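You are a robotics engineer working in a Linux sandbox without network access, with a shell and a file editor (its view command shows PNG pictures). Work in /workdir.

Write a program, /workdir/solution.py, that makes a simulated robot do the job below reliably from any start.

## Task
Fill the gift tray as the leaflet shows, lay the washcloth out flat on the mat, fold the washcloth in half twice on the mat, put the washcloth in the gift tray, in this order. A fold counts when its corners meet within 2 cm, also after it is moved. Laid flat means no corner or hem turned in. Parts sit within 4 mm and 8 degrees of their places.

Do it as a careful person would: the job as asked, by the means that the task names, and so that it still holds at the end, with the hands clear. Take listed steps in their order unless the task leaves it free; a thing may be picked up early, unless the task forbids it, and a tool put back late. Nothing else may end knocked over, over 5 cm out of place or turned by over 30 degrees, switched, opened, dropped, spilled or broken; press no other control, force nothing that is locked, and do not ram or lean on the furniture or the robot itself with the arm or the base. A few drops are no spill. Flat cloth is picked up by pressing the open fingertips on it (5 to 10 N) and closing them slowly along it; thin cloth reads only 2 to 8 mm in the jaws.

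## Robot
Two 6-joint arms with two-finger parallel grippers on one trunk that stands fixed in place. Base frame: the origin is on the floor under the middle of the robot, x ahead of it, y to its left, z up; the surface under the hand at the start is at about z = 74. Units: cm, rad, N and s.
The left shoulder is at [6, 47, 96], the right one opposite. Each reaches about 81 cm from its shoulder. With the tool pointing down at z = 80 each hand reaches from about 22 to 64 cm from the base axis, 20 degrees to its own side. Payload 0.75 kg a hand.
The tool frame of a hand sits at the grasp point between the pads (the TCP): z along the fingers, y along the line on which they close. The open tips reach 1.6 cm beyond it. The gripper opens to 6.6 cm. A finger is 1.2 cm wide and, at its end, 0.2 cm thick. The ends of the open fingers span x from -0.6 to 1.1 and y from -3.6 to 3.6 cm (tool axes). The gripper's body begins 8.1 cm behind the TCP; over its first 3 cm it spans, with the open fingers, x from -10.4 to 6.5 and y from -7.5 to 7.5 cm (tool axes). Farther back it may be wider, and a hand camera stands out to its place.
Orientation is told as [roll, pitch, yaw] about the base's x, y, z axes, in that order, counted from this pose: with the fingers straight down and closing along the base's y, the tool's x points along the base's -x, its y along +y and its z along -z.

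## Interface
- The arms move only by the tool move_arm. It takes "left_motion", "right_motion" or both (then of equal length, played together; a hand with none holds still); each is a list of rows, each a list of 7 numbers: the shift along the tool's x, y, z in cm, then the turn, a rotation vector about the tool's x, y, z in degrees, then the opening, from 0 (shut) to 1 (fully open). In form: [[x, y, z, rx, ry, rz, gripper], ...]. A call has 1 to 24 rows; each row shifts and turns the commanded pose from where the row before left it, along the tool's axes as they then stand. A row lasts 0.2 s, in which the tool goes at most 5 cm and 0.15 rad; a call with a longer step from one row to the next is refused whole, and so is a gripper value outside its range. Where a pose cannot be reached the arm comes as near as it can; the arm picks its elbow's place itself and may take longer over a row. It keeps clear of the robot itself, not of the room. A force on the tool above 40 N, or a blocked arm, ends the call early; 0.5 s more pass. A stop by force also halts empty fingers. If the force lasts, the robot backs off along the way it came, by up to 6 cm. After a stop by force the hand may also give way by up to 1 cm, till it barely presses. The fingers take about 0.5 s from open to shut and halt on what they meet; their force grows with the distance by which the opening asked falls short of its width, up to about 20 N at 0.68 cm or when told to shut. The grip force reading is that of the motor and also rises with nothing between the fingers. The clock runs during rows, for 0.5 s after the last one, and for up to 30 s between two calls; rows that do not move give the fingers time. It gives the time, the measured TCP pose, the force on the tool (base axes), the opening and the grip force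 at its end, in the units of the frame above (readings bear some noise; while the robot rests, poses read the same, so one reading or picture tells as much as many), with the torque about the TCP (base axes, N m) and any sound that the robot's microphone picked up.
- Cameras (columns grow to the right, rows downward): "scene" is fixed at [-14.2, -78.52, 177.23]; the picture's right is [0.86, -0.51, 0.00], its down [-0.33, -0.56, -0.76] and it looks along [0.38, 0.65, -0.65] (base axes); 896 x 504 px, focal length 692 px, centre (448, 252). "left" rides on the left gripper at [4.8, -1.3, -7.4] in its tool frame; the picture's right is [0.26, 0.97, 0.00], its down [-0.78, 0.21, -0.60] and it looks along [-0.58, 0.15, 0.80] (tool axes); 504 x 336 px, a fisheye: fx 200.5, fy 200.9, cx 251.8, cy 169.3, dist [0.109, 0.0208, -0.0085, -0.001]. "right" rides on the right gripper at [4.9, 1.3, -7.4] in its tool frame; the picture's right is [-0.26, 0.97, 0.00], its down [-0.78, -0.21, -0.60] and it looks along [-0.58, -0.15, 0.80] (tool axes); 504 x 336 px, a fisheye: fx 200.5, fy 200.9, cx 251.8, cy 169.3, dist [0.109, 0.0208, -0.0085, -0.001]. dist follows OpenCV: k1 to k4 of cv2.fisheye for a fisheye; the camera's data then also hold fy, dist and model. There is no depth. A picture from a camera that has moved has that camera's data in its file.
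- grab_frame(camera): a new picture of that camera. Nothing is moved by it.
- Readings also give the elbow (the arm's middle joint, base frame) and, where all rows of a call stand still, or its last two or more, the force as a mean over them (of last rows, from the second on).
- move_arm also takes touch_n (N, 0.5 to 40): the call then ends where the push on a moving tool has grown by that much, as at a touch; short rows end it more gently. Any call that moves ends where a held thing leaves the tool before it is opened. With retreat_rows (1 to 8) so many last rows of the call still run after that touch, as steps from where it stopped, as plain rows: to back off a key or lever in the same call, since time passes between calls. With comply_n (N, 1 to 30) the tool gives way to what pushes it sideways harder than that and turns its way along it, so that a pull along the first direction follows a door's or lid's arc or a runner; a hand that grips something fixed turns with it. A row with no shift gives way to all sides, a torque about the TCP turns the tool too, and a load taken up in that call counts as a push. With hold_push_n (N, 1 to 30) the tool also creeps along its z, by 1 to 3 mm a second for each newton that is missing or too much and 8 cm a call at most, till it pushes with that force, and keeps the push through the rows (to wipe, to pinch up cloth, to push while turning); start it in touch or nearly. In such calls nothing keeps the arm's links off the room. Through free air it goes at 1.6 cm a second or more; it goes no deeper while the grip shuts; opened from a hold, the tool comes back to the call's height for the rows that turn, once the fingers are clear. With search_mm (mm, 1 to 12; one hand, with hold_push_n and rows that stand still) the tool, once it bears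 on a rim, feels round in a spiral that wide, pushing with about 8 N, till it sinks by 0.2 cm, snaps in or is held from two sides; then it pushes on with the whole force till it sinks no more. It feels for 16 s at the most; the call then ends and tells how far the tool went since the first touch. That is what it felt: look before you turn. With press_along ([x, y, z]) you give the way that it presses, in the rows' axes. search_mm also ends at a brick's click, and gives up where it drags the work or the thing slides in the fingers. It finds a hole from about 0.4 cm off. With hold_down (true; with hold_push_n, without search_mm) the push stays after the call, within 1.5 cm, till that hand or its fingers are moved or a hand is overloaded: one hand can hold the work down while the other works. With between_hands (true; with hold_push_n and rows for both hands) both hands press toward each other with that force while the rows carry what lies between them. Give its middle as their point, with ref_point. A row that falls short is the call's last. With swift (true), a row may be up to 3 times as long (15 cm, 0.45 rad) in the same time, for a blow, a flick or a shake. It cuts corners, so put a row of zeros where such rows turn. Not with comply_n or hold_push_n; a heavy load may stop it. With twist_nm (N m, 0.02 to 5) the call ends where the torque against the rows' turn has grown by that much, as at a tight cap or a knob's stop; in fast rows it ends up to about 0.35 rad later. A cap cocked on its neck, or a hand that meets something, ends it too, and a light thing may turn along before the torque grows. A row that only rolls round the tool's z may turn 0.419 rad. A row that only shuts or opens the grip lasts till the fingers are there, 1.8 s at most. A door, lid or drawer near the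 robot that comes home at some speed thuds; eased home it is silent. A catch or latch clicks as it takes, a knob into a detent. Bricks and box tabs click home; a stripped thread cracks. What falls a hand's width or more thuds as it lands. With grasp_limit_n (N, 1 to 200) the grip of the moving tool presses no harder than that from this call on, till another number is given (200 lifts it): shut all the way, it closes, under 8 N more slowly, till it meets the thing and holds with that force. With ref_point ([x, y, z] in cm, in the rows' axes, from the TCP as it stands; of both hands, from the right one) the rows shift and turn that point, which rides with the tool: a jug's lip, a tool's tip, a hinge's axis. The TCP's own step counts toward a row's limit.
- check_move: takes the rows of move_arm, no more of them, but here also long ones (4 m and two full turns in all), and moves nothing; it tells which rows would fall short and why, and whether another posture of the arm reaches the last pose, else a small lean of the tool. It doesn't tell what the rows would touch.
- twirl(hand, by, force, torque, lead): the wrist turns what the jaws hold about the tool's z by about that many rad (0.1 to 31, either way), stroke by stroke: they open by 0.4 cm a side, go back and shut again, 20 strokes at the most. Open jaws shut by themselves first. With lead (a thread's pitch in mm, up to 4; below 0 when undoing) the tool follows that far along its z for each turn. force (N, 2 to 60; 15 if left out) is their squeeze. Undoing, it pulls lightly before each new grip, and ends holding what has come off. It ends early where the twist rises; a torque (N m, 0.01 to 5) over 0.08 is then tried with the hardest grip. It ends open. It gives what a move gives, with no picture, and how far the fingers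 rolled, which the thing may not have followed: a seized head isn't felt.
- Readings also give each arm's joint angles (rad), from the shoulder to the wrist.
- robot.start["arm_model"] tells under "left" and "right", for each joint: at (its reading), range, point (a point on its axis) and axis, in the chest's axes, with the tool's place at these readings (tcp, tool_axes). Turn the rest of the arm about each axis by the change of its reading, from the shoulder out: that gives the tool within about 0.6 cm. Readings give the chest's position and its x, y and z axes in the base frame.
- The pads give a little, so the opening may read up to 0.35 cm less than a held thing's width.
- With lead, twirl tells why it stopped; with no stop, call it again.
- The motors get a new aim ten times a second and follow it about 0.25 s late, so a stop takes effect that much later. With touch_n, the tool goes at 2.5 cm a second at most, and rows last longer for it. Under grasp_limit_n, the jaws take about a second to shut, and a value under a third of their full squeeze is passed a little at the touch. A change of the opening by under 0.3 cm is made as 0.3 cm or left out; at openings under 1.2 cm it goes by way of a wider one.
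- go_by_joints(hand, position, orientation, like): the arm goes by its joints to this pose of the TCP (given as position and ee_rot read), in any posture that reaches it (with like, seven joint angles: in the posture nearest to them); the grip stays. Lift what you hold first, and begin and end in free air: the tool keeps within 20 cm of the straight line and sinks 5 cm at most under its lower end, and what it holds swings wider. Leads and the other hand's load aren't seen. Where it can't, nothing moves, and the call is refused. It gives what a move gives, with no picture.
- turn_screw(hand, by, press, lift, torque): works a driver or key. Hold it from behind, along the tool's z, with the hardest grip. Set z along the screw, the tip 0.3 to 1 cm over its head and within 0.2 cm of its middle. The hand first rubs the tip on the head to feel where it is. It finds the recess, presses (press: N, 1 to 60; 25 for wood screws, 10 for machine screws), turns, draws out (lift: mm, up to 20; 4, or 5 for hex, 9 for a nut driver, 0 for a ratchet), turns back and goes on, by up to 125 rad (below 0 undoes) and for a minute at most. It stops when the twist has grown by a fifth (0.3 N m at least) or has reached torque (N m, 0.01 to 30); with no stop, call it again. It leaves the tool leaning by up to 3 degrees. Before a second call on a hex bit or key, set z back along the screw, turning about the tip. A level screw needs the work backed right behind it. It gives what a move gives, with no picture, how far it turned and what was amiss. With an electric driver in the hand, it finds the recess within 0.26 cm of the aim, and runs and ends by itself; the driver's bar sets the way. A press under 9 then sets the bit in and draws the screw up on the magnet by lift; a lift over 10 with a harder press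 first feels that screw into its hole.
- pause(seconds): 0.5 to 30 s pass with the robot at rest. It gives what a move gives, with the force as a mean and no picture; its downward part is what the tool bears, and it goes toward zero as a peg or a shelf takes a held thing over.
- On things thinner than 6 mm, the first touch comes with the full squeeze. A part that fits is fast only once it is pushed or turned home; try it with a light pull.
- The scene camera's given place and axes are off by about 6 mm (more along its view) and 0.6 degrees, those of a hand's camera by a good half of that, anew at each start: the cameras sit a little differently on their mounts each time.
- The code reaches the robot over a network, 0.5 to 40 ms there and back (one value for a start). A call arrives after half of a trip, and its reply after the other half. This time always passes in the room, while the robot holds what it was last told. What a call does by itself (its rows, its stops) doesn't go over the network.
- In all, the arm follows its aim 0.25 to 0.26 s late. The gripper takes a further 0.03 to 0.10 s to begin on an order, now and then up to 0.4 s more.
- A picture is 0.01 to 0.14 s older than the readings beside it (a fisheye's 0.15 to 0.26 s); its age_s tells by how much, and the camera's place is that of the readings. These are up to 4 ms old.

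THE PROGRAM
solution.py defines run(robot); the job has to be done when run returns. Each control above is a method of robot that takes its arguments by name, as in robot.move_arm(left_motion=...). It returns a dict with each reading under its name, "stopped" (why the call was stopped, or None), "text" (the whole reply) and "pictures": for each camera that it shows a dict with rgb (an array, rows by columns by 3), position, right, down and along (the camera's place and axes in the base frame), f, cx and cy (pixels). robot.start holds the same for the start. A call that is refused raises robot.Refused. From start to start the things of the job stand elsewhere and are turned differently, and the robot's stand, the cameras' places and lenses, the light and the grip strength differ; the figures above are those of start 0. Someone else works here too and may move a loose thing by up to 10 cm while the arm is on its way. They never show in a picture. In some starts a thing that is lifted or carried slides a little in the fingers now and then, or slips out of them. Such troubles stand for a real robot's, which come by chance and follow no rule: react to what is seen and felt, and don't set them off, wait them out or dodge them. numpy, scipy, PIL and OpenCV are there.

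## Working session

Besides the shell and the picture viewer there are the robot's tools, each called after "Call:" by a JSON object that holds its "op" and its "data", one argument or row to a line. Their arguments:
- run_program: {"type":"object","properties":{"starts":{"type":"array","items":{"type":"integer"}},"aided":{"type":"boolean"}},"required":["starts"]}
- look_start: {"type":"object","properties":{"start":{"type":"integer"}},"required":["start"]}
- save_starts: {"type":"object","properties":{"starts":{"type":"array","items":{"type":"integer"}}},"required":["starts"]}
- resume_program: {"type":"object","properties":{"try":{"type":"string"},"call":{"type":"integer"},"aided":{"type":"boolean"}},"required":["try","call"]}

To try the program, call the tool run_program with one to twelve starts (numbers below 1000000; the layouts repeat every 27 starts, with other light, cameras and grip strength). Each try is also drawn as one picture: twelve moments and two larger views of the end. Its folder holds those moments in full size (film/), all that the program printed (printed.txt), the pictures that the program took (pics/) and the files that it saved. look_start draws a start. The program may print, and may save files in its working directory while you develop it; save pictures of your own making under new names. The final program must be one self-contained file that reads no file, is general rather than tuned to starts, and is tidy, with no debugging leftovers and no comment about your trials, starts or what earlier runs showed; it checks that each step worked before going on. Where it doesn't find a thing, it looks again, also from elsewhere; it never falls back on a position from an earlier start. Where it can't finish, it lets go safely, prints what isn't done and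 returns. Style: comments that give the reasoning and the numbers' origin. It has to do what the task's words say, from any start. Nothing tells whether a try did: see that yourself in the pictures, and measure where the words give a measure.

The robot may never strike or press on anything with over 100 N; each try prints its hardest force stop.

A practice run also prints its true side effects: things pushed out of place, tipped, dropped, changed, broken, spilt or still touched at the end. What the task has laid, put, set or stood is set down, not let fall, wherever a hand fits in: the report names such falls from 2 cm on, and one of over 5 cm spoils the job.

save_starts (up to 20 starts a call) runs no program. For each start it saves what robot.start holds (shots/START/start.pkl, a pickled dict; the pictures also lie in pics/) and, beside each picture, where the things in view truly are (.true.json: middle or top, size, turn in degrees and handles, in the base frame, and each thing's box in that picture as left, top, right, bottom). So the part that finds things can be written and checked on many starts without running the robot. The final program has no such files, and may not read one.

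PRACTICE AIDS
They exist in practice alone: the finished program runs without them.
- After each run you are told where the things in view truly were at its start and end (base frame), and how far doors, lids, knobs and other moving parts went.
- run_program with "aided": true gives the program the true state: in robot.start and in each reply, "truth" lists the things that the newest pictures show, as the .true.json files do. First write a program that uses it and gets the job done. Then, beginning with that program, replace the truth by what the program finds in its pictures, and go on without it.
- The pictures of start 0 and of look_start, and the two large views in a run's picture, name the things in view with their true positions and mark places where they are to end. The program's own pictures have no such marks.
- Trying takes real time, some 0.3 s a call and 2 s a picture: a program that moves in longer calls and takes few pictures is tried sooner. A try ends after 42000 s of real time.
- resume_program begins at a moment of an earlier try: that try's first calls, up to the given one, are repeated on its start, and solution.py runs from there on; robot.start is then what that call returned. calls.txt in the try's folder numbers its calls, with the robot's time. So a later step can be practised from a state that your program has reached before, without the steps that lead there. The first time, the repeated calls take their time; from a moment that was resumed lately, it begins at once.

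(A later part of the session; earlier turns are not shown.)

```bash
cd /workdir && cat src/h_layers.py src/h_spread.py
```

```text
# ---------------------------------------------------------------------------
# How the corners of the folded cloth lie on one another
# ---------------------------------------------------------------------------

NEAR_END, FAR_END, ON_MAT, IN_TRAY = range(4)   # both ends of the strip, then the packet in two places
# The layers of a fold lie 0.6 cm apart, so the second fold leaves the inner one pi * 0.6 =
# 1.9 cm too long. A slant of the first fold moves half of that to the strip's other end.
# For that the upper layer stands out by this much at the near end, and short at the far one.
SKEW = np.array([1.1, -1.0])
FACING = np.array([heading(angle)[:2] for angle in (12, 34, 56, 78)])


class Corner:
    """An open corner of the folded cloth: the point of the floor where its outermost
    edges cross, and the two directions that they face."""

    def __init__(self, stage, point, first, second):
        self.stage, self.point, self.first, self.second = stage, point, first, second
        self.axes = np.c_[first, second, UP]

    def at(self, *offset):
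        return self.point + self.axes @ offset

    def edge(self, view):
        """The points of a picture's outline round the corner, in its axes; None if they are hidden."""
        outline = Outline([view], (self.point[:2] - 11, self.point[:2] + 11), self.point[2], 0.08)
        spots = ((outline.points - self.point) @ self.axes)[:, :2]
        own = norm(spots - spots[spots.sum(1).argmax()]) < 3
        return spots[own] if outline.area > 20 and outline.real[own].all() else None

    def follow(self, view):
        """Moves the point to where a picture from above shows it; returns that sight."""
        spots = self.edge(view)
        if spots is None or norm(spots.max(0)) > 5:
            raise Lost("the washcloth is no longer where it was")
        self.point = self.at(*spots.max(0), 0)
        return (view.eye - self.point) @ self.axes, ((spots - spots.max(0)) @ FACING.T).max(0)

    def sight(self, view):
        """The camera's place, and how far out it sees the cloth reach in some directions."""
        spots = self.edge(view)
        return None if spots is None else ((view.eye - self.point) @ self.axes, (spots @ FACING.T).max(0))


class Layers:
    """The layers of plain cloth cannot be told apart in a picture, but its outline is seen to
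    1 mm, and a slanted view shifts high corners against low ones. So many guesses are drawn from
    the way that folds scatter, and each wanders till it fits the outlines that have been seen."""

    def __init__(self, chance):
        self.chance, self.sights = chance, {}
        self.luck = chance.normal(size=(200, 31))

    @staticmethod
    def corners(luck):
        """For each stage the corners of all guesses, from the lowest layer up, in a Corner's axes."""
        wild = np.sinh(0.5 * luck) / 0.5   # big slips are less rare than a bell curve has them
        skew = SKEW + 0.7 * wild[:, :2]
        slide = (skew[:, :1] - skew[:, 1:]) / 3 + 0.35 * wild[:, 2:3] + 0.2 * wild[:, 3:5]
        near, far = np.c_[-slide[:, 0], skew[:, 0]], np.c_[slide[:, 1], skew[:, 1]]
        upper, lower = near + (1.75, -0.5) + 0.3 * wild[:, 5:7], far + 0.12 * wild[:, 7:9]
        packet = np.stack([-lower, lower, upper, -upper], 1) / 2
        packet[:, 2:] += 0.5 * wild[:, None, 9:11]
        carried = packet + 0.28 * wild[:, 11:19].reshape(-1, 4, 2)
        places = np.hstack([np.stack([0 * near, near, 0 * far, far], 1), packet, carried])
        # Corners that do not lie on the floor float: by so much, give or take so much.
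        usual, spread = np.array([(0.1, 0.4), (1.0, 0.7)] * 2 + [(0.1, 0.4), (0.7, 0.3), (1.1, 0.75), (2.3, 0.6)] * 2).T
        stages = np.split(np.dstack([places, np.maximum(0.3, usual + spread * luck[:, 19:])]), (2, 4, 8), axis=1)
        return [stage - stage.max(1, keepdims=True) * (1, 1, 0) for stage in stages]

    @staticmethod
    def misses(corners, sight):
        """How much farther than the guesses a picture shows the cloth to reach."""
        eye, reach = sight
        shadows = eye[:2] + (corners - eye)[..., :2] * eye[2] / (eye[2] - corners[..., 2:])
        return reach - (shadows @ FACING.T).max(1)

    def misfit(self, luck):
        """Minus the log of each guess's likelihood. A shift of all corners together is free."""
        total, stages = 0.0, self.corners(luck)
        for stage, sights in self.sights.items():
            misses = np.stack([self.misses(stages[stage], sight) for sight in sights], 1)
            misses -= misses.mean(1, keepdims=True) @ FACING @ np.linalg.pinv(FACING)
            total = total + 4 * np.log1p((misses ** 2).mean(2) / 0.16 ** 2).sum(1)
        return total

    def sift(self):
        """Metropolis steps that keep the bell curve of the luck, at first with a lenient misfit."""
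        misfit, shape = self.misfit(self.luck), self.luck.shape
        for leniency in np.maximum(np.geomspace(8, 0.125, 900), 1):
            share = self.chance.uniform(size=shape) ** 2 * (self.chance.uniform(size=shape) < 0.12)
            luck = np.sqrt(1 - share ** 2) * self.luck + share * self.chance.normal(size=shape)
            new = self.misfit(luck)
            better = new - misfit < leniency * self.chance.exponential(size=len(luck))
            self.luck[better], misfit[better] = luck[better], new[better]

    def middle(self, corner, view):
        """The point of the floor under the mean of a corner's layers, by a new picture from above."""
        corners = self.corners(self.luck)[corner.stage]
        shift = np.linalg.pinv(FACING) @ self.misses(corners, corner.follow(view)).mean(0)
        return corner.at(*corners.mean((0, 1))[:2] + shift, 0)

    def odds(self):
        """The share of the guesses in which all corners meet within 2 cm, at every stage."""
        places = [corners[..., :2] for corners in self.corners(self.luck)]
        return np.all([norm(stage[:, None] - stage[:, :, None]).max((1, 2)) < 2 for stage in places], axis=0).mean()


# ---------------------------------------------------------------------------
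# Laying the cloth out flat
# ---------------------------------------------------------------------------

CLOTH_LAYER = 0.25   # one layer, as the jaws read it
HOVER = 11.0         # from this height the camera sees 4 cm round the fingertips' aim
PRESS = 0.8          # the arm gives by 1 cm to 8 N, so an aim this deep presses with 6 N
PINCH = 4.0          # the opening before a pinch; it takes up about half as much cloth


def tips_of(M):
    return apply(M, TIPS)


def level(v):
    return np.asarray(v) * (1, 1, 0)


class Pinch:
    """A way to pinch a tip: the hand's yaw and pose, how far inside the tip it aims,
    and how many layers lie there."""

    def __init__(self, tip, yaw, inset, layers, tool, cost):
        self.tip, self.yaw, self.inset, self.layers, self.tool, self.cost = tip, yaw, inset, layers, tool, cost


class Spreader(Packer):
    """Cloth that hangs from two points has true corners lowest, and they come to lie
    free when it is laid down trailing. Hung from two neighbouring corners it is a flat
    sheet. So it is laid again and again, from the two tips that look most like these."""

    def cloth_centre(self):
        """Where the flat cloth is to lie: wholly on the mat, and else between the arms
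        and 42 cm ahead, so that its near corners are clear of the robot's plate."""
        x, y = self.mat[:2, 3]
        return np.array([np.clip(42, x - 2.8, x + 2.4), np.clip(0, y - 3, y + 3), MAT_TOP])

    def clear_of_things(self, M, opening):
        """Inside the tray, whose place is known to 1 mm, the fingers may come nearer to things."""
        margin = 0.25 if self.in_tray(tips_of(M)) else 0.8
        return not self.clashes(M, hand_solids(opening, margin), self.obstacles())

    def in_tray(self, points):
        return (np.abs(apply(inv(self.things[TRAY].pose), points) - CLOTH_PLACE)[..., :2] < 10.3).all()

    def hands_meet(self, tools):
        """Whether the hands come within 2 cm, along the line between them, if one or both go to new poses."""
        left, right = (tools.get(arm, arm.tool) for arm in self.arms)
        across = unit(level((left - right)[:3, 3]))
        return (apply(left, HAND_CORNERS) @ across).min() - (apply(right, HAND_CORNERS) @ across).max() < 2

    def go(self, paths, speed=25.0, **options):
        if not self.move_both(paths, speed, **options):
            raise Lost("a hand was stopped on its way")

    # ---- looking

    def see_cloth(self):
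        """Pictures of the cloth's last place, from more sides till all its outline is seen."""
        centre, views = np.r_[self.cloth_at[:2], MAT_TOP], []
        arms = [arm for arm in self.arms if arm.side * centre[1] > -22]
        for arm in self.arms:
            self.rise(arm)
            if arm not in arms:
                self.make_way(arm, pose(centre))
        for turn, ahead in ((90, 0), (0, -10), (0, 9)):
            poses = {arm: arm.viewing(centre + (ahead, 8 * arm.side * (len(arms) - 1), 0), 38, -arm.side * turn, 15, 7)
                     for arm in arms}
            poses = {arm: M for arm, M in poses.items() if M is not None}
            if poses:
                self.go({arm: [M] for arm, M in poses.items()}, openings={arm: FULL_OPEN for arm in poses})
                views += [self.look(arm) for arm in poses]
                outline = Outline(views, ((14, centre[1] - 32), (72, centre[1] + 32)))
                if len(views) > 1 and outline.real.all():
                    break
        return outline if views else None

    def find_cloth(self):
        """The cloth's outline. If it isn't where it was left, the whole table is searched."""
        for turn in (0, 60, None):
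            outline = self.see_cloth()
            # Even heaped or folded twice it covers some 200 square cm.
            if outline and outline.area > 100 and outline.real.mean() > 0.8:
                self.cloth_at = outline.middle
                return outline
            if turn is not None:
                self.cloth_at = Outline(self.survey(turn), self.area()).middle
        raise Trouble("the washcloth was not found")

    def on_mat(self, corners):
        return np.abs(apply(inv(self.mat), corners)[:, :2]).max() < MAT_HALF

    def lies_flat(self, outline):
        """A corner that is turned in strays from the square, and a hem shortens two sides."""
        corners, stray = outline.box()
        sides = norm(corners - np.roll(corners, 1, axis=0))
        say("flat?", sides, round(stray, 2), round(outline.area), corners[:, :2].ravel())
        return outline.real.mean() > 0.9 and stray < 0.9 and np.abs(sides - CLOTH_SIDE).max() < 1.2

    # ---- pinching

    def pinch_pose(self, arm, point, yaw, opening=PINCH):
        """The most upright pose with the fingertips on a point, or None. Both have to
        touch, so the hand may lean only about the line along which they close."""
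        for tilt in sorted(range(-42, 43, 6), key=abs):
            M = Grip(point + UP * 0.6 * abs(np.sin(np.radians(tilt))), yaw + 90, 0, opening, tilt).tool
            if arm.can(raised(M, -PRESS), self.above(arm, M)) and self.clear_of_things(raised(M, 0.4), opening):
                # The wrist needs some roll left for the moves that follow.
                return M if abs(arm.solve(M)[5]) < 2.75 else None
        return None

    @staticmethod
    def above(arm, M):
        return arm.leaning(backed(M, HOVER))

    def ground(self, point, layers=0):
        """The place under a point on the mat, the table or the tray's floor, or on cloth that lies there."""
        floor = TABLE + TRAY_FLOOR if self.in_tray(point) else self.floor(point)
        return np.r_[point[:2], floor + layers * CLOTH_LAYER]

    def pinches(self, arm, tip, layers=1):
        """The ways in which a hand can pinch a tip, best first. Closing along the tip's
        direction, one finger stays outside and the other draws the tip up between them.
        Closing across it, both have to stand on the cloth. After a miss they aim farther in.
        Of several layers they take the top one alone, if both stand well inside its edges."""
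        found = []
        for turn in range(-180, 180, 30):
            across = abs(np.sin(np.radians(turn)))
            yaw, inset = bearing(tip.outward) + 90 + turn, 0.5 + 1.6 * across ** 2 + min(self.misses, 2)
            inset = inset if layers == 1 else 4.5 + across
            M = self.pinch_pose(arm, self.ground(tip.point - inset * tip.outward, layers), yaw)
            if M is not None:
                yaw = arm.azimuth(tip.point) + wrap(yaw - arm.azimuth(tip.point))
                found.append(Pinch(tip, yaw, inset, layers, M, 0.5 * across ** 2 + lean_of(M) / 120))
        return sorted(found, key=lambda pinch: pinch.cost)

    def press_and_close(self, targets, depth=PRESS):
        """Presses open fingertips on the cloth and shuts them; returns where they came down."""
        self.go({arm: [backed(M, 1.6)] for arm, M in targets.items()}, 15)
        self.go({arm: [backed(M, 0.9)] for arm, M in targets.items()}, 5)
        self.go({arm: [raised(M, -depth)] for arm, M in targets.items()}, 4, free=False)
        places = {arm: tips_of(arm.tool) for arm in targets}
        forces = [arm.force.copy() for arm in targets]
        self.grip(list(targets), 0)
        say("pinch", *[f"{arm.name} off {places[arm] - tips_of(M)} F {f} w {arm.width} lean {lean_of(M):.0f}" for (arm, M), f in zip(targets.items(), forces)])
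        return places

    def take_tip(self, arm, pinch):
        """From above a tip: sees where it now is, and pinches it."""
        before = pinch.tip
        outline = Outline([self.look(arm)], (before.point[:2] - 11, before.point[:2] + 11))
        # The other hand's pinch draws the cloth along by up to 4 cm. A mere hem is the last choice.
        found = [(norm(tip.point - before.point) + extra, tip) for extra, tips in ((0, outline.tips()), (3.5, outline.hems(0.6)))
                 for tip in tips if tip.outward @ before.outward > 0.5]
        distance, tip = min(found, key=lambda pair: pair[0], default=(np.inf, None))
        if distance > 5.5:
            raise Lost("the cloth's tip is no longer where it was")
        say("tip moved", (tip.point - before.point)[:2], np.round(tip.angles))
        M = self.pinch_pose(arm, self.ground(tip.point - pinch.inset * tip.outward, pinch.layers), pinch.yaw)
        if M is None:
            options = [option for option in self.pinches(arm, tip, pinch.layers) if not self.hands_meet({arm: option.tool})]
            if not options:
                raise Lost("the cloth's tip is out of reach")
            M, pinch.yaw = options[0].tool, options[0].yaw
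            self.go({arm: [self.above(arm, M)]})
        self.press_and_close({arm: M})
        if arm.width < CLOTH_LAYER / 2:
            self.misses += 1
            raise Lost(f"the {arm.name} hand missed the cloth")
        return tips_of(M)

    # ---- carrying

    @staticmethod
    def carrying(arm, point, yaw):
        """The most upright pose with the fingertips at a point, or as near as the plate allows."""
        M = arm.reaching(point, yaw, 0, TIPS)
        while arm.meets_plate(shifted(M, -0.5 * AHEAD)):
            M = shifted(M, 0.5 * AHEAD)
        return M

    def lay_paths(self, holds, end, way, length, drag):
        """Paths that lay down cloth which hangs so long, with the hands ending round a point.
        `holds` gives each hand's offset and yaw. The hands advance by `drag` more than they sink,
        most of it while the lowest hem lands, so that it is swept back and not turned under."""
        steps = ((-length - drag, length + 2.5), (2.5 - length - drag / 3, length - 2.5), (-3, 3.2), (0, 1.0))
        return {arm: [self.carrying(arm, end + offset + along * way + height * UP, yaw) for along, height in steps]
                for arm, (offset, yaw) in holds.items()}

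    def feasible(self, paths):
        return all(arm.can(*path) and all(self.clear_of_things(M, 3.0) for M in path[-2:]) for arm, path in paths.items())

    def release(self, arms, way=np.zeros(3), opening=3.0):
        """Opens the jaws and draws them off the way that the pinched part should fall."""
        self.grip(arms, opening)
        paths = {arm: [arm.leaning(shifted(arm.tool, way + height * UP), TIPS) for height in (2.5, 11)] for arm in arms}
        for arm, path in paths.items():
            if not arm.can(*path):
                path[:] = [backed(arm.tool, distance) for distance in (2.5, 11)]
        self.move_both(paths, 12)

    def put_down(self):
        """After a mishap, lowers whatever cloth the hands hold to the mat before they let go."""
        arms, centre, paths = [arm for arm in self.arms if arm.opening == 0], self.cloth_centre()[:2], {}
        for arm in arms:
            point = tips_of(arm.tool)
            path = [self.carrying(arm, (*np.clip(point[:2], centre - (8, 14), centre + (8, 14)), z), -arm.side * 45)
                    for z in (point[2], MAT_TOP + 3)]
            if self.busy(arm) and point[2] > MAT_TOP + 5 and arm.can(*path):
                paths[arm] = path
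        if paths:
            self.move_both(paths, 12)
        if arms:
            self.cloth_at = np.mean([tips_of(arm.tool) for arm in arms], axis=0)
            self.release(arms)

    # ---- laying it out with one hand

    def lane(self, arm):
        """Paths for trailing the cloth from one corner, 40 cm long, across free ground
        where both hands can reach it and as near to its place on the mat as that allows."""
        points, choices = self.obstacles()[::5, :2], []
        goal = self.cloth_centre()
        for x, y, turn in itertools.product((38, 41), np.arange(-12, 13, 3), (15, 30, 45)):
            way = heading(-arm.side * (90 + turn))
            end = np.array([x, y, MAT_TOP]) + 19 * way
            # The cloth is narrow at the hand, and 12 cm to either side farther back.
            room = min(cdist([(end - back * way)[:2]], points).min() - width for back, width in ((0, 4), (15, 11), (27, 12), (39, 5)))
            choices.append((abs(y - goal[1] / 2) + turn / 10 + 3 * max(0.0, -room) + max(0.0, 31 - end[0]), len(choices), end, way))
        for _, _, end, way in sorted(choices):
            paths = self.lay_paths({arm: (0, -arm.side * 45)}, end, way, 37.5, 2)
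            if self.feasible(paths):
                return paths, end, way
        raise Trouble("there is no room to lay the washcloth down")

    def lay_from_one(self, arm, pinch):
        paths, end, way = self.lane(arm)
        self.make_way(self.other(arm), pose((0, -arm.side * 30, 0)))
        self.go({arm: [self.above(arm, pinch.tool)]}, openings={arm: PINCH})
        point = self.take_tip(arm, pinch)
        # Straight up at first, so that the cloth is not dragged over its neighbours.
        heights = (3, 24, 41) if self.in_tray(point) else (3, 24)
        self.go({arm: [self.carrying(arm, point + UP * height, pinch.yaw) for height in heights]}, 15)
        self.cloth_at, self.held = end - 19 * way, [end]
        self.go(paths, 16)
        self.release([arm], way)

    # ---- laying it out with both hands

    def pair_score(self, outline, first, second):
        """How much two tips look like neighbouring corners that have not just been tried."""
        distance = norm(first.point - second.point)
        crooked = min(sum(outline.bulge(a.index, b.index)) for a, b in ((first, second), (second, first)))
        hem = np.exp(-((distance - 29) / 3) ** 2 - (crooked / 3.5) ** 2)
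        tried = sum(any(norm(tip.point - point) < 6 for point in self.held) for tip in (first, second))
        return (first.squareness + second.squareness + hem - 0.08 * max(0.0, 25 - distance, distance - 31)
                - (0, 0.15, 1.5)[tried])

    def best_pair(self, outline, tips, options):
        """Pinches for both hands, or None. The tips are to end side by side, and a hand that
        turns against that swing would leave a twist in the cloth."""
        best, chosen = 0.0, None
        pairs = [(self.pair_score(outline, left, right), left, right) for left, right in itertools.permutations(tips, 2)
                 if 19 < norm(left.point - right.point) < 38 and (left.point - right.point)[1] > -6]
        for score, left, right in sorted(pairs, key=lambda pair: -pair[0]):
            swing = wrap(90 - bearing(left.point - right.point))
            if score <= best:
                break
            for pinches in itertools.product(options(self.left, left), options(self.right, right)):
                twists = sum(abs(pinch.yaw + swing + 90 * arm.side) > 90 for arm, pinch in zip(self.arms, pinches))
                value = score - sum(pinch.cost for pinch in pinches) / 2 - 0.25 * twists - abs(swing) / 400
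                if value > best and not self.hands_meet({arm: pinch.tool for arm, pinch in zip(self.arms, pinches)}):
                    best, chosen = value, pinches
        say("pair", round(best, 2), *[f"{p.tip.point[:2]} sq {p.tip.squareness:.2f} cost {p.cost:.2f}" for p in chosen or ()])
        return chosen

    def abreast(self, middle, span, swing=0.0, yaws=None):
        """Both hands side by side round a point, their line turned by so many degrees."""
        return {arm: [self.carrying(arm, middle + arm.side * span / 2 * heading(90 + swing),
                                    yaws[arm] if yaws else -45 * arm.side)] for arm in self.arms}

    def span(self):
        return norm(tips_of(self.left.tool) - tips_of(self.right.tool))

    def stretch(self, middle, span):
        """Draws the hands apart till they fall short by 0.8 cm, which takes 3 N."""
        while span < 33 and self.span() > span - 0.8:
            span = max(span + 2.0, 23.0)
            self.go(self.abreast(middle, span), 8, free=False)
            say("stretch", round(span, 1), round(self.span(), 2), self.left.force, self.right.force, self.left.width, self.right.width)
        return self.span() - 0.2

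    def lay_from_two(self, pinches):
        pinches, points = dict(zip(self.arms, pinches)), {}
        self.go({arm: [self.above(arm, pinch.tool)] for arm, pinch in pinches.items()}, openings={arm: PINCH for arm in pinches})
        self.held = [pinch.tip.point for pinch in pinches.values()]
        # The tip that is harder to reach comes first, before it is drawn farther away.
        for arm, pinch in sorted(pinches.items(), key=lambda item: -lean_of(item[1].tool)):
            points[arm] = self.take_tip(arm, pinch)
            # A little slack lets the other pinch draw the cloth its way.
            slack = 1.2 * unit(pinches[self.other(arm)].tip.point - points[arm])
            self.go({arm: [self.carrying(arm, points[arm] + slack + 3 * UP, pinch.yaw)]}, 10)
        line = level(points[self.left] - points[self.right])
        centre, span, swing = self.cloth_centre(), norm(line) - 1.2, wrap(bearing(line) - 90)
        start, top = sum(points.values()) / 2, centre + (-18, 0, 34)
        halfway = self.abreast((start + top) / 2 + 4 * UP, span, swing / 2,
                               {arm: (pinch.yaw - 45 * arm.side) / 2 for arm, pinch in pinches.items()})
        self.go({arm: halfway[arm] + path for arm, path in self.abreast(top, min(span, 33)).items()}, 16)
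        span = self.stretch(top, min(span, 33))
        way = AHEAD
        holds = {arm: (arm.side * span / 2 * heading(90), -45 * arm.side) for arm in self.arms}
        # The pinches have taken up 2.4 cm of the cloth.
        length = CLOTH_SIDE - 2.4
        end = centre + (length - CLOTH_SIDE / 2) * way
        self.cloth_at, self.held = centre, [end + offset + 2 * way for offset, _ in holds.values()]
        self.go(self.lay_paths(holds, end, way, length, 5), 14, free=False)
        self.release(self.arms, way)

    def lay_again(self, outline, tips, afresh=False, layers=1):
        """Lays the cloth down anew: from two of some tips if it can, or else from one.
        `afresh` asks for one that is no corner, since cloth that hangs from there opens."""
        known = {}

        def options(arm, tip):
            if (arm, tip.index) not in known:
                known[arm, tip.index] = self.pinches(arm, tip, layers)
            return known[arm, tip.index]

        pair = None if afresh else self.best_pair(outline, tips, options)
        if pair:
            return self.lay_from_two(pair)
        tips = tips + outline.hems(8)
        for tip in sorted(tips, key=lambda tip: self.chance.uniform(0, 0.3 + self.misses) + tip.squareness * (1 if afresh else -1)):
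            for arm in sorted(self.arms, key=lambda arm: -arm.side * tip.point[1]):
                if options(arm, tip):
                    say("one hand", arm.name, tip.point[:2], round(tip.squareness, 2))
                    return self.lay_from_one(arm, options(arm, tip)[0])
        raise Trouble("the washcloth lies out of reach")
```

```bash
cd /workdir && cat dev/t_f1.py && cat dev/e13.py | head -120
```

```text
exec(open('/workdir/dev/rd.py').read())
import re
np.set_printoptions(precision=1,suppress=True,linewidth=220)
for f in sorted(sum([glob.glob(f'/workdir/runs/{r}*/log.pkl') for r in sys.argv[1:]],[])):
    log=pickle.load(open(f,'rb')); st=log[0][2]; arms={h:Arm(h,st) for h in('left','right')}
    cal=[k for n,k,r in log if n=='note' and k['tag']=='cal'][0]
    for i,(n,k,r) in enumerate(log):
        if n=='note' and k['tag']=='view':
            arms[k['arm']].errors=k['errors']; arms[k['arm']].mounts=k['mounts']
        if n=='note' and k['tag']=='state' and k['name']=='FLAT':
            C=np.array(k['C']); j=i
            while j<len(log) and not(log[j][0]=='note' and log[j][1]['tag']=='say' and log[j][1]['text'].startswith('pinch')): j+=1
            if j>=len(log): continue
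            rs=[e[2] for e in log[i:j] if e[0]=='move_arm']
            f1=[e[1] for e in log[j:] if e[0]=='note' and e[1]['tag']=='state' and e[1]['name'] in('fold1','laid1')]
            if not f1: continue
            D=np.array(f1[0]['C']); s=f'{f.split("/")[3]} {k["n"]:3d} '
            for h,side in(('left',1),('right',-1)):
                a=arms[h]; o=np.argsort(-side*C[:,1])[:2]; o=o[np.argsort(C[o,0])]; u=unit(C[o[1]]-C[o[0]]); mid=C[o].mean(0)
                tp=[]
                for r_ in rs[-2:]:
                    a.read(r_); t=tips_of(a.tool)-mid; tp.append(t)
                # near corner (small x) lands ... report offsets far-near along -x
                e=D[o[1]]-D[o[0]]
                s+=f'| {h[0]} len {norm(C[o[1]]-C[o[0]]):.1f} pinch {tp[0]@u:5.2f} {tp[1]@u:5.2f} in {-side*tp[1][1]:.1f} w {rs[-1][h+"_gripper_width"]:.2f} F {rs[-2][h+"_contact_force"][2]:2.0f} far-near out {-e[0]:5.1f} y {e[1]:4.1f} dz {e[2]:4.1f} '
            print(s)
# ---- whole job with inspection, and nudge experiments ----
LIMIT = {False: 690, True: 880}
FULL = [12, 7, 4, 21, 23]; ORDER = [1, 10, 13, 26] + FULL
class TimeUp(Exception): pass
def cloth_truth():
    w = LOG.truth['washcloth']; return apply(G, w['own_corners']), w['lies_open']
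def report(tag, **k):
    C, o = cloth_truth(); LOG.note('state', name=tag, C=C, open=o, B=apply(G, LOG.truth['washcloth']['corners']), centre=apply(G, LOG.truth['washcloth']['centre']), **k); return C
def gaps(C): return np.sort(cdist(C[:, :2], C[:, :2])[np.triu_indices(4, 1)]).round(2)
_see = Spreader.see_cloth
def see_cloth(self):
    if LOG.time > self.limit and not self.late: raise TimeUp()
    n = LOG.n; o = _see(self); LOG.note('outline', first=n, points=o.points, real=o.real, truth=cloth_truth()); report('seen'); return o
Spreader.see_cloth = see_cloth
Folder.late = False
def stage(self, tag, arm=None, **k):
    arm = arm or self.folding_arm(); report(tag, tip=tips_of(arm.tool), w=arm.width, F=arm.force, lean=round(lean_of(arm.tool)), **k)
Folder.stage = stage
_inspect = Folder.inspect
def inspect(self, corner, offsets):
    n = LOG.n; _inspect(self, corner, offsets); report('inspect', first=n, stage=corner.stage, point=corner.point, axes=corner.axes, sights=self.layers.sights[corner.stage], order=self.order)
Folder.inspect = inspect
_judge = Folder.judge
def judge(self, least):
    _judge(self, least); report('judged', odds=self.layers.odds(), guess=[c.mean(0) for c in Layers.corners(self.layers.luck)], stages=list(self.layers.sights))
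Folder.judge = judge
def press_shift(p, tag, plan, z, pinch, **k):
    """plan: arm -> (point, closing, shift)"""
    opening = 2.4 if pinch else 3.0; poses = {}
    for arm, (point, closing, shift) in plan.items():
        found = p.easiest_pinch(arm, np.r_[point[:2], MAT_TOP + 0.5], closing, opening)
        if found is None: say('no nudge pose'); return
        poses[arm] = raised(found[0], z - 0.5)
    def st(name): report('nudge', kind=tag, phase=name, z=z, pinch=pinch, order=p.order, tips={a.name: tips_of(a.tool) for a in plan}, F={a.name: a.force for a in plan}, w={a.name: a.width for a in plan}, shift={a.name: v[2] for a, v in plan.items()}, near=p.folding_arm().name, **k)
    p.go({a: [raised(M, 5.0 - z)] for a, M in poses.items()}, 20, openings={a: opening for a in plan}); st('before')
    p.go({a: [raised(M, 1.3), M] for a, M in poses.items()}, 5, free=False); st('pressed')
    if pinch:
        p.grip(list(plan), 0); st('shut')
        p.go({a: [raised(M, 1.7), shifted(M, plan[a][2] + 1.7 * UP), shifted(M, plan[a][2] + 1.0 * UP)] for a, M in poses.items()}, 4, free=False); st('shifted')
        p.grip(list(plan), 2.4)
    else:
        p.go({a: [shifted(M, plan[a][2])] for a, M in poses.items()}, 2, free=False); st('shifted')
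    p.go({a: [raised(a.tool, 5.0 - z)] for a in plan}, 8); st('done')
STRIP = [(2.5, 1.2, 0), (10, 0.6, 0), (2.5, 0.6, 0), (11, -0.1, 1), (4.0, 0.9, 0), (10, 0.1, 0), (2.5, 0.1, 0)]
def nudge_strip(p, count, first):
    far, near = p.open_corners; way, out = far.first, far.second; arm = p.folding_arm(); other = p.other(arm)
    p.rise(arm); p.rise(other); p.go({a: [p.carrying(a, c.at(-4, -8, 11), 0)] for a, c in ((arm, near), (other, far))})
    for k in range(count):
        C = cloth_truth()[0][p.order]; a, b = (C[3] - C[0]) @ out, (C[2] - C[1]) @ out
        goal = np.array([(1.05, -1.0), (0.2, -1.2), (1.0, 0.2), (1.9, -0.2)][(count - 1 - k) % 2 * (1 + (k + first) // 2 % 3)])
        miss = np.clip(goal - (a, b), -2, 2); miss = np.array([[26, 4], [4, 26]]) / 30 @ miss
        c, z, pinch = STRIP[(first + k) % len(STRIP)]
        plan = {h: ((C[i] + C[j]) / 2 + s * 4 * way - (15.2 - c) * out, way, d * out) for h, i, j, s, d in ((arm, 0, 3, 1, miss[0]), (other, 1, 2, -1, miss[1]))}
        press_shift(p, 'strip', plan, z, pinch, c=c, way=way, out=out)
    for a in p.arms: p.rise(a)
PACKET = [(0, 2.3, 0), (1, 1.6, 0), (0, 1.5, 0), (1, 1.0, 0), (1, 0.4, 1)]
def nudge_packet(p, count, first):
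    (corner,) = p.open_corners; way, out = corner.first, corner.second; arm = p.nearest(corner.at(-7, -7, 0))
    p.rise(p.other(arm)); p.travel(arm, p.carrying(arm, corner.at(-7, -7, 11), 0))
    for k in range(count):
        C = cloth_truth()[0][p.order]; c, z, pinch = PACKET[(first + k) % len(PACKET)]; mean = C.mean(0)
        if c == 0:
            d = (C[1] + C[2] - C[0] - C[3]) @ way / 2; plan = {arm: (mean - 12 * way - 7.5 * out, out, np.sign(d) * np.clip(abs(d), 0.8, 1.8) * way)}
        else:
            d = level(C[1:].mean(0) - C[0]); plan = {arm: (C[0] - 4 * way - 4 * out, out if abs(d @ way) > abs(d @ out) else way, unit(d) * np.clip(norm(d), 0.8, 1.8))}
        press_shift(p, 'packet', plan, z, pinch, c=c, way=way, out=out)
    p.rise(arm)
def carry_on_mat(p):
    (corner,) = p.open_corners; arm = p.right; out = corner.second
    p.tray_lays = lambda corner, yaw: [(0, None, None, None)]
    try: yaw = p.take_packet(corner)
    finally: del p.tray_lays
    p.go({arm: p.packet_path(corner.at(*PACKET_GRIP, 0), out, yaw, PACKET_LAY)}, 10); p.stage('claid', arm)
    p.release([arm], 1.5 * out, 4.5); p.stage('cdone', arm); inside = p.in_tray; p.in_tray = lambda points: np.ndim(points) > 1 or inside(points)
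    try: p.check_packet(IN_TRAY, corner.first, out, 0)
    finally: del p.in_tray
def cloth_main(p, lay):
    count = ORDER.index(lay) if lay in ORDER else lay; full = lay in FULL; p.limit = LIMIT[full]
    for turn in itertools.count():
        try:
            p.late = False
            if p.open_corners: say('UNFOLD'); p.unfold()
            corners = p.spread(); C = report('FLAT'); p.late = True
            # order: near lower (outer top), far lower (outer bottom), far upper, near upper
            side = p.folding_arm().side; p.order = [int(np.argmax(C[:, :2] @ v)) for v in ((1, side), (1, -side), (-1, -side), (-1, side))]
            if full and turn: return
            p.fold_once(corners); report('fold1'); p.check_strip(0)
            if not full or count % 2 == 0:
                nudge_strip(p, 4 if full else 7, 2 * count + 3 * turn)
                if not full and turn == 0: continue
                p.check_strip(0)
            way, out = p.fold_again(); p.check_packet(ON_MAT, way, out, 0); LOG.grab_frame(camera='scene')
            if full:
                way, out = p.put_in_tray(); LOG.grab_frame(camera='scene'); p.check_packet(IN_TRAY, way, out, 0); audit(p, 'cloth')
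            else:
                carry_on_mat(p); nudge_packet(p, 5, count + turn); p.measure((ON_MAT,), way, out, CLOTH_SIDE / 2)
        except Lost as e:
            say('LOST', e); p.put_down()
def main(robot):
    global G
    p = Worker(robot); p.mat, views = calibrate(p); lay = layout()
    LOG.note('cal', mat=p.mat, errors={a.name: a.errors for a in p.arms}, mounts={a.name: a.mounts for a in p.arms})
    G = p.mat @ inv(upright(*LOG.truth['mat']['top'], 0))
    p.take_stock(views); audit(p, 'stock')
    if lay in FULL: p.fill_tray(); audit(p, 'filled')
    else: p.persist(p.things[TRAY], p.clear_mat)
    p.cloth_at = p.cloth_points.mean(0); p.cloth_points = np.zeros((0, 3))
    try: cloth_main(p, lay)
    except TimeUp: pass
run = logged(main)
```

```bash
cd /workdir && python3 dev/t_f1.py 023 2>&1 | cut -c1-220; python3 dev/t_f1.py 024 2>&1 | cut -c1-220
```

```text
023_start244 115 | l len 28.8 pinch -0.88 -0.86 in 1.4 w 0.61 F 15 far-near out   1.6 y -0.6 dz -1.5 | r len 29.0 pinch  0.61  0.91 in 2.0 w 0.38 F 12 far-near out  -1.7 y -0.7 dz -0.2 
023_start244 267 | l len 28.6 pinch -0.54 -0.38 in 1.6 w 0.42 F 12 far-near out   1.9 y -0.9 dz -0.5 | r len 28.7 pinch  0.39  0.62 in 1.2 w 0.38 F 12 far-near out  -0.9 y -1.5 dz -1.4 
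023_start245 127 | l len 28.7 pinch -0.52 -0.40 in 2.1 w 0.38 F 12 far-near out   2.1 y -0.9 dz -0.3 | r len 29.4 pinch  0.10  0.40 in 1.6 w 0.40 F 14 far-near out  -1.3 y -1.0 dz -0.4 
023_start245 279 | l len 28.8 pinch -0.37 -0.17 in 2.0 w 0.40 F 14 far-near out   1.3 y -0.8 dz -1.0 | r len 29.6 pinch  0.27  0.44 in 1.5 w 0.44 F 15 far-near out  -1.2 y -0.5 dz -1.0 
023_start247 149 | l len 29.2 pinch  0.43  0.66 in 1.4 w 0.34 F  8 far-near out  -1.1 y  0.6 dz  0.0 | r len 28.9 pinch -0.39 -0.22 in 1.6 w 0.40 F 11 far-near out   1.3 y  1.2 dz -1.7 
023_start247 323 | l len 28.8 pinch  0.23  0.53 in 1.1 w 0.38 F 12 far-near out  -1.5 y  1.3 dz -0.2 | r len 29.1 pinch -0.58 -0.39 in 1.9 w 0.47 F 10 far-near out   1.7 y  1.4 dz  0.0 
023_start253 113 | l len 29.2 pinch -0.73 -0.64 in 1.6 w 0.40 F 10 far-near out   1.4 y -0.8 dz -1.9 | r len 29.2 pinch  0.54  0.82 in 2.1 w 0.36 F 10 far-near out  -1.8 y -0.9 dz -0.1 
023_start253 241 | l len 29.5 pinch -0.43 -0.33 in 1.9 w 0.38 F  9 far-near out   1.0 y -0.6 dz -0.5 | r len 29.4 pinch  0.46  0.44 in 1.8 w 0.48 F 14 far-near out  -1.4 y -0.8 dz  0.0 
023_start254 139 | l len 28.8 pinch -0.39 -0.39 in 1.4 w 0.36 F 10 far-near out  -1.5 y -2.1 dz -0.9 | r len 28.9 pinch  0.23  0.63 in 1.4 w 0.40 F 19 far-near out  -1.1 y -0.7 dz -1.1 
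023_start254 250 | l len 29.2 pinch -0.38 -0.25 in 1.6 w 0.40 F  6 far-near out   1.0 y -0.7 dz -0.5 | r len 29.4 pinch  0.42  0.48 in 1.5 w 0.64 F 17 far-near out  -1.3 y -0.8 dz -1.4 
023_start256 154 | l len 29.1 pinch  0.21  0.35 in 1.6 w 0.40 F 12 far-near out  -1.1 y  0.4 dz -0.1 | r len 29.3 pinch -0.48 -0.57 in 1.7 w 0.44 F 14 far-near out   1.2 y  0.5 dz -0.4 
023_start256 285 | l len 29.2 pinch  0.20  0.37 in 1.6 w 0.40 F 12 far-near out  -1.1 y  1.0 dz  0.0 | r len 29.4 pinch -0.43 -0.30 in 1.6 w 0.40 F 13 far-near out   1.2 y  1.0 dz -0.7 
023_start258 127 | l len 28.7 pinch -0.28 -0.14 in 1.4 w 0.38 F 14 far-near out  -0.1 y -0.8 dz -0.3 | r len 29.4 pinch  0.45  0.77 in 2.0 w 0.38 F 14 far-near out  -1.2 y -0.6 dz -0.7 
023_start258 270 | l len 29.3 pinch -0.75 -0.72 in 1.7 w 0.42 F 12 far-near out   0.4 y  0.1 dz -1.2 | r len 28.7 pinch  0.56  0.72 in 1.2 w 0.42 F 13 far-near out  -0.8 y -0.0 dz -0.4 
023_start262 157 | l len 29.0 pinch -0.50 -0.55 in 2.4 w 0.39 F  4 far-near out   1.8 y -0.5 dz -0.9 | r len 29.3 pinch -0.05  0.40 in 1.3 w 0.39 F 22 far-near out  -0.9 y -0.6 dz -0.3 
023_start262 309 | l len 28.9 pinch -0.47 -0.64 in 1.7 w 0.39 F  6 far-near out   2.3 y -2.0 dz -1.1 | r len 29.3 pinch  0.77  0.82 in 1.7 w 0.62 F 19 far-near out  -1.7 y -2.3 dz  0.1 
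023_start269 135 | l len 29.7 pinch -0.41 -0.22 in 1.9 w 0.39 F 10 far-near out  -0.2 y -0.4 dz -0.7 | r len 29.4 pinch  0.32  0.55 in 1.7 w 0.42 F 11 far-near out  -1.0 y  0.2 dz -0.9 
023_start269 235 | l len 29.4 pinch -0.54 -0.40 in 1.8 w 0.37 F 11 far-near out  -0.1 y -0.6 dz -0.8 | r len 29.2 pinch  0.52  0.52 in 1.5 w 0.39 F 11 far-near out  -2.1 y -0.2 dz -0.8 
024_start271 114 | l len 29.3 pinch -0.64 -0.54 in 1.9 w 0.42 F 10 far-near out   1.8 y -1.4 dz -0.2 | r len 29.5 pinch  0.32  0.73 in 1.5 w 0.40 F 10 far-near out  -1.5 y -0.9 dz -0.3 
024_start271 321 | l len 28.7 pinch -0.42 -0.30 in 1.4 w 0.63 F 11 far-near out   0.7 y -0.9 dz -0.5 | r len 29.2 pinch  0.58  0.92 in 1.6 w 0.38 F 13 far-near out  -1.6 y -0.7 dz -0.7 
024_start271 472 | l len 29.6 pinch -0.79 -0.78 in 1.9 w 0.61 F 13 far-near out  -0.2 y  0.1 dz -0.6 | r len 29.6 pinch  0.40  0.73 in 1.5 w 0.38 F 13 far-near out  -1.2 y -0.0 dz  0.0 
024_start280 112 | l len 29.2 pinch -1.06 -0.94 in 1.5 w 0.38 F 13 far-near out   0.9 y -1.1 dz -1.6 | r len 29.0 pinch  0.77  0.70 in 1.7 w 0.38 F 12 far-near out  -1.7 y -1.0 dz -0.2 
024_start280 215 | l len 29.2 pinch -0.90 -0.68 in 1.3 w 0.49 F  9 far-near out   2.1 y -1.5 dz -0.5 | r len 28.9 pinch -0.11  0.14 in 1.5 w 0.38 F 13 far-near out  -0.8 y -1.5 dz -0.6 
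024_start282 426 | l len 29.2 pinch -0.86 -0.94 in 1.9 w 0.64 F 12 far-near out   2.5 y -1.4 dz -0.4 | r len 29.5 pinch  0.36  0.42 in 1.4 w 0.38 F 16 far-near out  -1.3 y -1.3 dz -0.9 
024_start283 139 | l len 29.2 pinch  0.16  0.40 in 1.4 w 0.46 F 14 far-near out  -1.3 y  1.5 dz -0.4 | r len 29.3 pinch -0.81 -0.62 in 1.8 w 0.36 F 13 far-near out   1.9 y  1.3 dz -0.7 
024_start283 268 | l len 28.4 pinch  0.70  0.82 in 1.5 w 0.46 F 12 far-near out  -1.1 y  1.5 dz -1.1 | r len 29.5 pinch -0.77 -0.52 in 1.5 w 0.38 F 12 far-near out   2.0 y  1.5 dz -0.9 
024_start291 349 | l len 29.0 pinch -0.67 -0.45 in 1.5 w 0.39 F 10 far-near out  -0.3 y -2.6 dz -0.8 | r len 29.3 pinch  0.18  0.42 in 1.7 w 0.39 F 14 far-near out  -1.1 y -1.0 dz -0.2 
024_start293 461 | l len 29.2 pinch  0.20  0.40 in 1.6 w 0.47 F 15 far-near out  -0.7 y  1.8 dz -0.3 | r len 28.9 pinch -1.11 -0.84 in 1.6 w 0.44 F 11 far-near out   2.1 y  1.4 dz -1.0 
024_start296 222 | l len 29.3 pinch -0.99 -0.85 in 1.7 w 0.42 F 12 far-near out   2.0 y -0.9 dz  0.1 | r len 28.8 pinch  0.56  0.92 in 1.7 w 0.38 F 13 far-near out  -1.5 y -1.4 dz -0.5 
024_start296 326 | l len 28.9 pinch -0.62 -0.42 in 1.9 w 0.38 F  9 far-near out   1.7 y -1.4 dz -0.5 | r len 29.4 pinch  0.21  0.43 in 1.7 w 0.38 F 13 far-near out  -0.9 y -1.5 dz -0.2 
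024_start296 409 | l len 28.9 pinch -0.72 -0.64 in 1.6 w 0.41 F 12 far-near out   1.3 y -1.0 dz  0.1 | r len 29.3 pinch  0.29  0.82 in 1.8 w 0.38 F 18 far-near out  -0.9 y -1.1 dz -0.5 
```

```bash
cd /workdir && python3 dev/t_f1.py 017 020 022 2>&1 | cut -c1-220
```

```text
017_start162 368 | l len 29.2 pinch -0.09  0.27 in 1.7 w 0.37 F 13 far-near out  -0.8 y  1.1 dz  0.0 | r len 29.4 pinch -0.30  0.07 in 1.7 w 0.42 F 14 far-near out   1.2 y  1.0 dz -0.5 
017_start163 143 | l len 29.3 pinch -0.07  0.28 in 1.7 w 0.42 F 12 far-near out  -1.5 y  0.6 dz -0.2 | r len 29.3 pinch -0.18  0.03 in 1.4 w 0.58 F 13 far-near out  -0.3 y  0.5 dz -0.3 
017_start163 271 | l len 29.4 pinch  0.04  0.21 in 1.7 w 0.38 F  9 far-near out  -1.8 y  0.6 dz -0.3 | r len 28.7 pinch -0.44 -0.18 in 1.4 w 0.42 F 14 far-near out   0.4 y  1.0 dz -0.6 
017_start163 424 | l len 29.5 pinch -0.35  0.07 in 1.5 w 0.38 F 14 far-near out  -0.8 y -0.1 dz -0.3 | r len 28.9 pinch  0.14  0.48 in 1.3 w 0.38 F 13 far-near out  -0.6 y -0.0 dz -0.5 
017_start165 503 | l len 29.3 pinch -0.57 -0.33 in 1.5 w 0.40 F 12 far-near out   1.8 y -0.9 dz -0.9 | r len 29.3 pinch -0.25  0.05 in 1.9 w 0.40 F 11 far-near out  -1.0 y -0.9 dz -0.3 
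017_start169 113 | l len 29.2 pinch -0.12  0.03 in 1.8 w 0.37 F  7 far-near out  -0.7 y -0.4 dz -0.8 | r len 29.6 pinch -0.13  0.26 in 1.7 w 0.55 F 18 far-near out  -1.0 y -0.1 dz -0.1 
017_start169 344 | l len 29.2 pinch -0.03  0.11 in 1.7 w 0.37 F  8 far-near out  -0.7 y -0.3 dz -1.1 | r len 29.3 pinch -0.03  0.21 in 1.5 w 0.40 F 19 far-near out  -1.1 y -0.2 dz -0.3 
017_start174 132 | l len 29.4 pinch -0.14  0.03 in 1.5 w 0.39 F 11 far-near out  -0.9 y  0.4 dz -0.2 | r len 28.9 pinch  0.14  0.58 in 2.1 w 0.41 F 13 far-near out   1.1 y  0.4 dz -0.6 
017_start174 342 | l len 29.4 pinch -0.35  0.04 in 1.5 w 0.44 F  9 far-near out   1.3 y  0.4 dz -0.6 | r len 29.0 pinch -0.01  0.46 in 1.6 w 0.41 F 15 far-near out   1.2 y  0.4 dz -0.5 
020_start190 115 | l len 29.1 pinch -0.67 -0.47 in 2.1 w 0.40 F 12 far-near out   1.7 y -0.6 dz -0.4 | r len 29.4 pinch -0.67 -0.55 in 1.7 w 0.40 F 17 far-near out   1.3 y  0.0 dz -0.4 
020_start190 270 | l len 28.8 pinch -0.36 -0.33 in 2.1 w 0.37 F 12 far-near out   1.1 y -0.4 dz -0.7 | r len 29.3 pinch -0.71 -0.37 in 1.8 w 0.37 F 13 far-near out   1.7 y -0.1 dz -0.4 
020_start191  94 | l len 29.4 pinch -0.59 -0.60 in 1.8 w 0.62 F 12 far-near out   0.8 y  0.2 dz -1.3 | r len 29.0 pinch -0.39 -0.25 in 1.5 w 0.51 F 15 far-near out   0.6 y  0.5 dz -0.4 
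020_start191 341 | l len 29.2 pinch -0.62 -0.39 in 1.9 w 0.70 F 13 far-near out   1.1 y  0.4 dz -0.3 | r len 29.2 pinch -0.57 -0.49 in 2.1 w 0.39 F 11 far-near out   1.7 y  0.7 dz -1.0 
020_start192 418 | l len 29.4 pinch -0.46 -0.26 in 1.7 w 0.76 F 15 far-near out   0.7 y  0.3 dz -0.6 | r len 29.3 pinch -0.69 -0.66 in 1.9 w 0.40 F 15 far-near out   1.1 y  0.8 dz -0.9 
020_start193 128 | l len 28.9 pinch -0.40 -0.32 in 1.1 w 0.60 F 12 far-near out   0.8 y  0.1 dz -1.6 | r len 29.5 pinch -0.42 -0.27 in 2.3 w 0.42 F 10 far-near out   1.8 y  0.7 dz -0.3 
020_start194 447 | l len 29.3 pinch -0.34 -0.21 in 1.7 w 0.42 F 10 far-near out  -0.6 y  0.6 dz -0.1 | r len 29.5 pinch -0.82 -0.65 in 1.9 w 0.62 F 15 far-near out   0.8 y  0.8 dz -1.0 
020_start199 136 | l len 29.3 pinch -0.44 -0.28 in 1.7 w 0.40 F 15 far-near out   0.6 y  0.4 dz -0.7 | r len 29.2 pinch -0.98 -0.79 in 1.9 w 0.40 F 14 far-near out   2.0 y  0.4 dz -0.7 
020_start199 256 | l len 29.2 pinch -0.66 -0.62 in 2.4 w 0.44 F 11 far-near out   1.2 y  0.5 dz -1.3 | r len 29.1 pinch -0.55 -0.42 in 1.6 w 0.36 F 13 far-near out   1.9 y  0.4 dz -0.8 
020_start200 136 | l len 28.4 pinch -0.32 -0.25 in 1.5 w 0.62 F 16 far-near out   1.1 y -0.8 dz -0.7 | r len 29.4 pinch -0.58 -0.46 in 1.2 w 0.47 F 21 far-near out   0.1 y -0.3 dz -0.7 
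020_start200 377 | l len 29.4 pinch -0.75 -0.63 in 1.4 w 0.40 F  9 far-near out   1.5 y  0.6 dz -0.6 | r len 29.2 pinch -0.74 -0.64 in 1.7 w 0.40 F 15 far-near out   1.9 y  0.7 dz -0.5 
020_start202 201 | l len 29.3 pinch -0.62 -0.47 in 1.7 w 0.64 F 12 far-near out   1.1 y  0.4 dz -0.5 | r len 29.1 pinch -0.68 -0.42 in 1.4 w 0.39 F 15 far-near out   1.1 y  0.9 dz -1.0 
020_start202 353 | l len 29.4 pinch -0.38 -0.29 in 1.9 w 0.70 F 13 far-near out   0.8 y  0.3 dz -0.6 | r len 29.3 pinch -0.71 -0.60 in 1.6 w 0.62 F 14 far-near out   1.0 y  0.8 dz -0.1 
020_start208 151 | l len 29.2 pinch -0.47 -0.43 in 1.8 w 0.39 F  8 far-near out   1.2 y -0.1 dz -0.6 | r len 29.5 pinch -0.70 -0.44 in 1.5 w 0.63 F 20 far-near out   0.7 y  0.7 dz -0.6 
020_start208 285 | l len 29.1 pinch -0.48 -0.56 in 2.2 w 0.45 F  7 far-near out   0.3 y  0.5 dz -0.6 | r len 29.7 pinch -0.67 -0.40 in 1.5 w 0.42 F 20 far-near out   0.8 y  1.1 dz -0.8 
022_start217 144 | l len 29.1 pinch  0.48  0.64 in 1.2 w 0.38 F 12 far-near out  -0.8 y -0.2 dz  1.7 | r len 29.3 pinch  0.35  0.67 in 1.9 w 0.41 F 12 far-near out  -1.1 y  0.4 dz  1.0 
022_start217 306 | l len 29.2 pinch  0.05  0.21 in 1.4 w 0.35 F 11 far-near out  -1.5 y -0.1 dz  1.1 | r len 28.9 pinch  0.51  1.03 in 1.3 w 0.41 F 17 far-near out  -0.3 y  0.7 dz  1.7 
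022_start218  88 | l len 29.3 pinch  0.21  0.46 in 2.0 w 0.38 F 10 far-near out  -0.9 y  0.0 dz  0.6 | r len 29.4 pinch  0.34  0.51 in 1.2 w 0.41 F 14 far-near out  -0.8 y  0.9 dz  1.3 
022_start218 254 | l len 29.2 pinch -0.70 -0.60 in 1.7 w 0.41 F 14 far-near out  -2.0 y -0.5 dz  0.2 | r len 28.8 pinch  0.60  0.96 in 1.7 w 0.35 F 13 far-near out  -1.5 y  0.0 dz  1.1 
022_start226 113 | l len 29.3 pinch  0.11  0.21 in 1.6 w 0.35 F 13 far-near out  -0.7 y -0.2 dz  0.9 | r len 29.1 pinch  0.69  0.92 in 2.1 w 0.42 F 11 far-near out  -0.8 y -0.1 dz  1.1 
022_start226 225 | l len 29.4 pinch  0.37  0.40 in 1.8 w 0.48 F  9 far-near out  -1.3 y -0.1 dz -0.6 | r len 29.5 pinch  0.28  0.49 in 1.3 w 0.48 F 12 far-near out  -1.3 y -0.2 dz -0.5 
022_start227 120 | l len 29.5 pinch -0.11  0.20 in 1.6 w 0.40 F  9 far-near out  -0.9 y -0.0 dz -0.6 | r len 29.3 pinch  0.15  0.44 in 1.4 w 0.37 F 16 far-near out  -1.3 y  0.2 dz -1.1 
022_start227 244 | l len 28.4 pinch  0.17  0.35 in 1.4 w 0.40 F 11 far-near out  -2.2 y -1.1 dz  1.5 | r len 29.4 pinch  0.22  0.46 in 1.5 w 0.40 F 17 far-near out  -1.7 y -0.6 dz -0.2 
022_start231 132 | l len 29.2 pinch  0.19  0.27 in 1.3 w 0.34 F 13 far-near out  -1.2 y -0.3 dz  1.4 | r len 29.2 pinch  0.31  0.53 in 1.9 w 0.39 F 12 far-near out  -1.1 y  0.1 dz  0.6 
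022_start232 118 | l len 29.1 pinch -0.50 -0.41 in 1.7 w 0.42 F 10 far-near out  -2.5 y -1.0 dz  0.2 | r len 28.9 pinch  0.98  1.11 in 1.6 w 0.43 F 11 far-near out   0.1 y -0.8 dz  1.7 
022_start232 207 | l len 29.0 pinch  0.82  0.94 in 1.4 w 0.42 F  8 far-near out  -0.2 y -0.5 dz  1.8 | r len 28.8 pinch  0.42  0.68 in 1.1 w 0.45 F 14 far-near out  -0.5 y  0.6 dz  1.6 
022_start233 161 | l len 29.4 pinch  0.15  0.25 in 1.6 w 0.38 F 14 far-near out  -0.7 y  0.0 dz  1.0 | r len 29.5 pinch -0.03  0.25 in 1.7 w 0.42 F 12 far-near out  -1.4 y  0.0 dz  0.8 
022_start233 257 | l len 28.6 pinch  0.73  0.79 in 1.5 w 0.46 F 10 far-near out  -0.6 y  0.1 dz -0.3 | r len 28.8 pinch  0.16  0.49 in 1.5 w 0.38 F 14 far-near out  -0.8 y  0.0 dz -0.3 
022_start234 128 | l len 28.8 pinch  0.26  0.48 in 1.5 w 0.38 F 15 far-near out  -0.4 y -0.1 dz -1.0 | r len 29.4 pinch  0.37  0.69 in 1.7 w 0.40 F 11 far-near out  -1.0 y  0.3 dz -0.8 
022_start234 280 | l len 28.8 pinch  0.42  0.74 in 1.4 w 0.36 F 12 far-near out  -1.8 y -0.5 dz  1.4 | r len 29.2 pinch  0.10  0.69 in 1.7 w 0.40 F 16 far-near out  -2.5 y  0.2 dz  0.2 
022_start242 173 | l len 28.5 pinch  0.40  0.51 in 1.4 w 0.33 F 10 far-near out  -1.2 y  0.2 dz -0.4 | r len 29.3 pinch  0.10  0.45 in 1.7 w 0.41 F 14 far-near out  -1.5 y  0.0 dz  0.0 
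```

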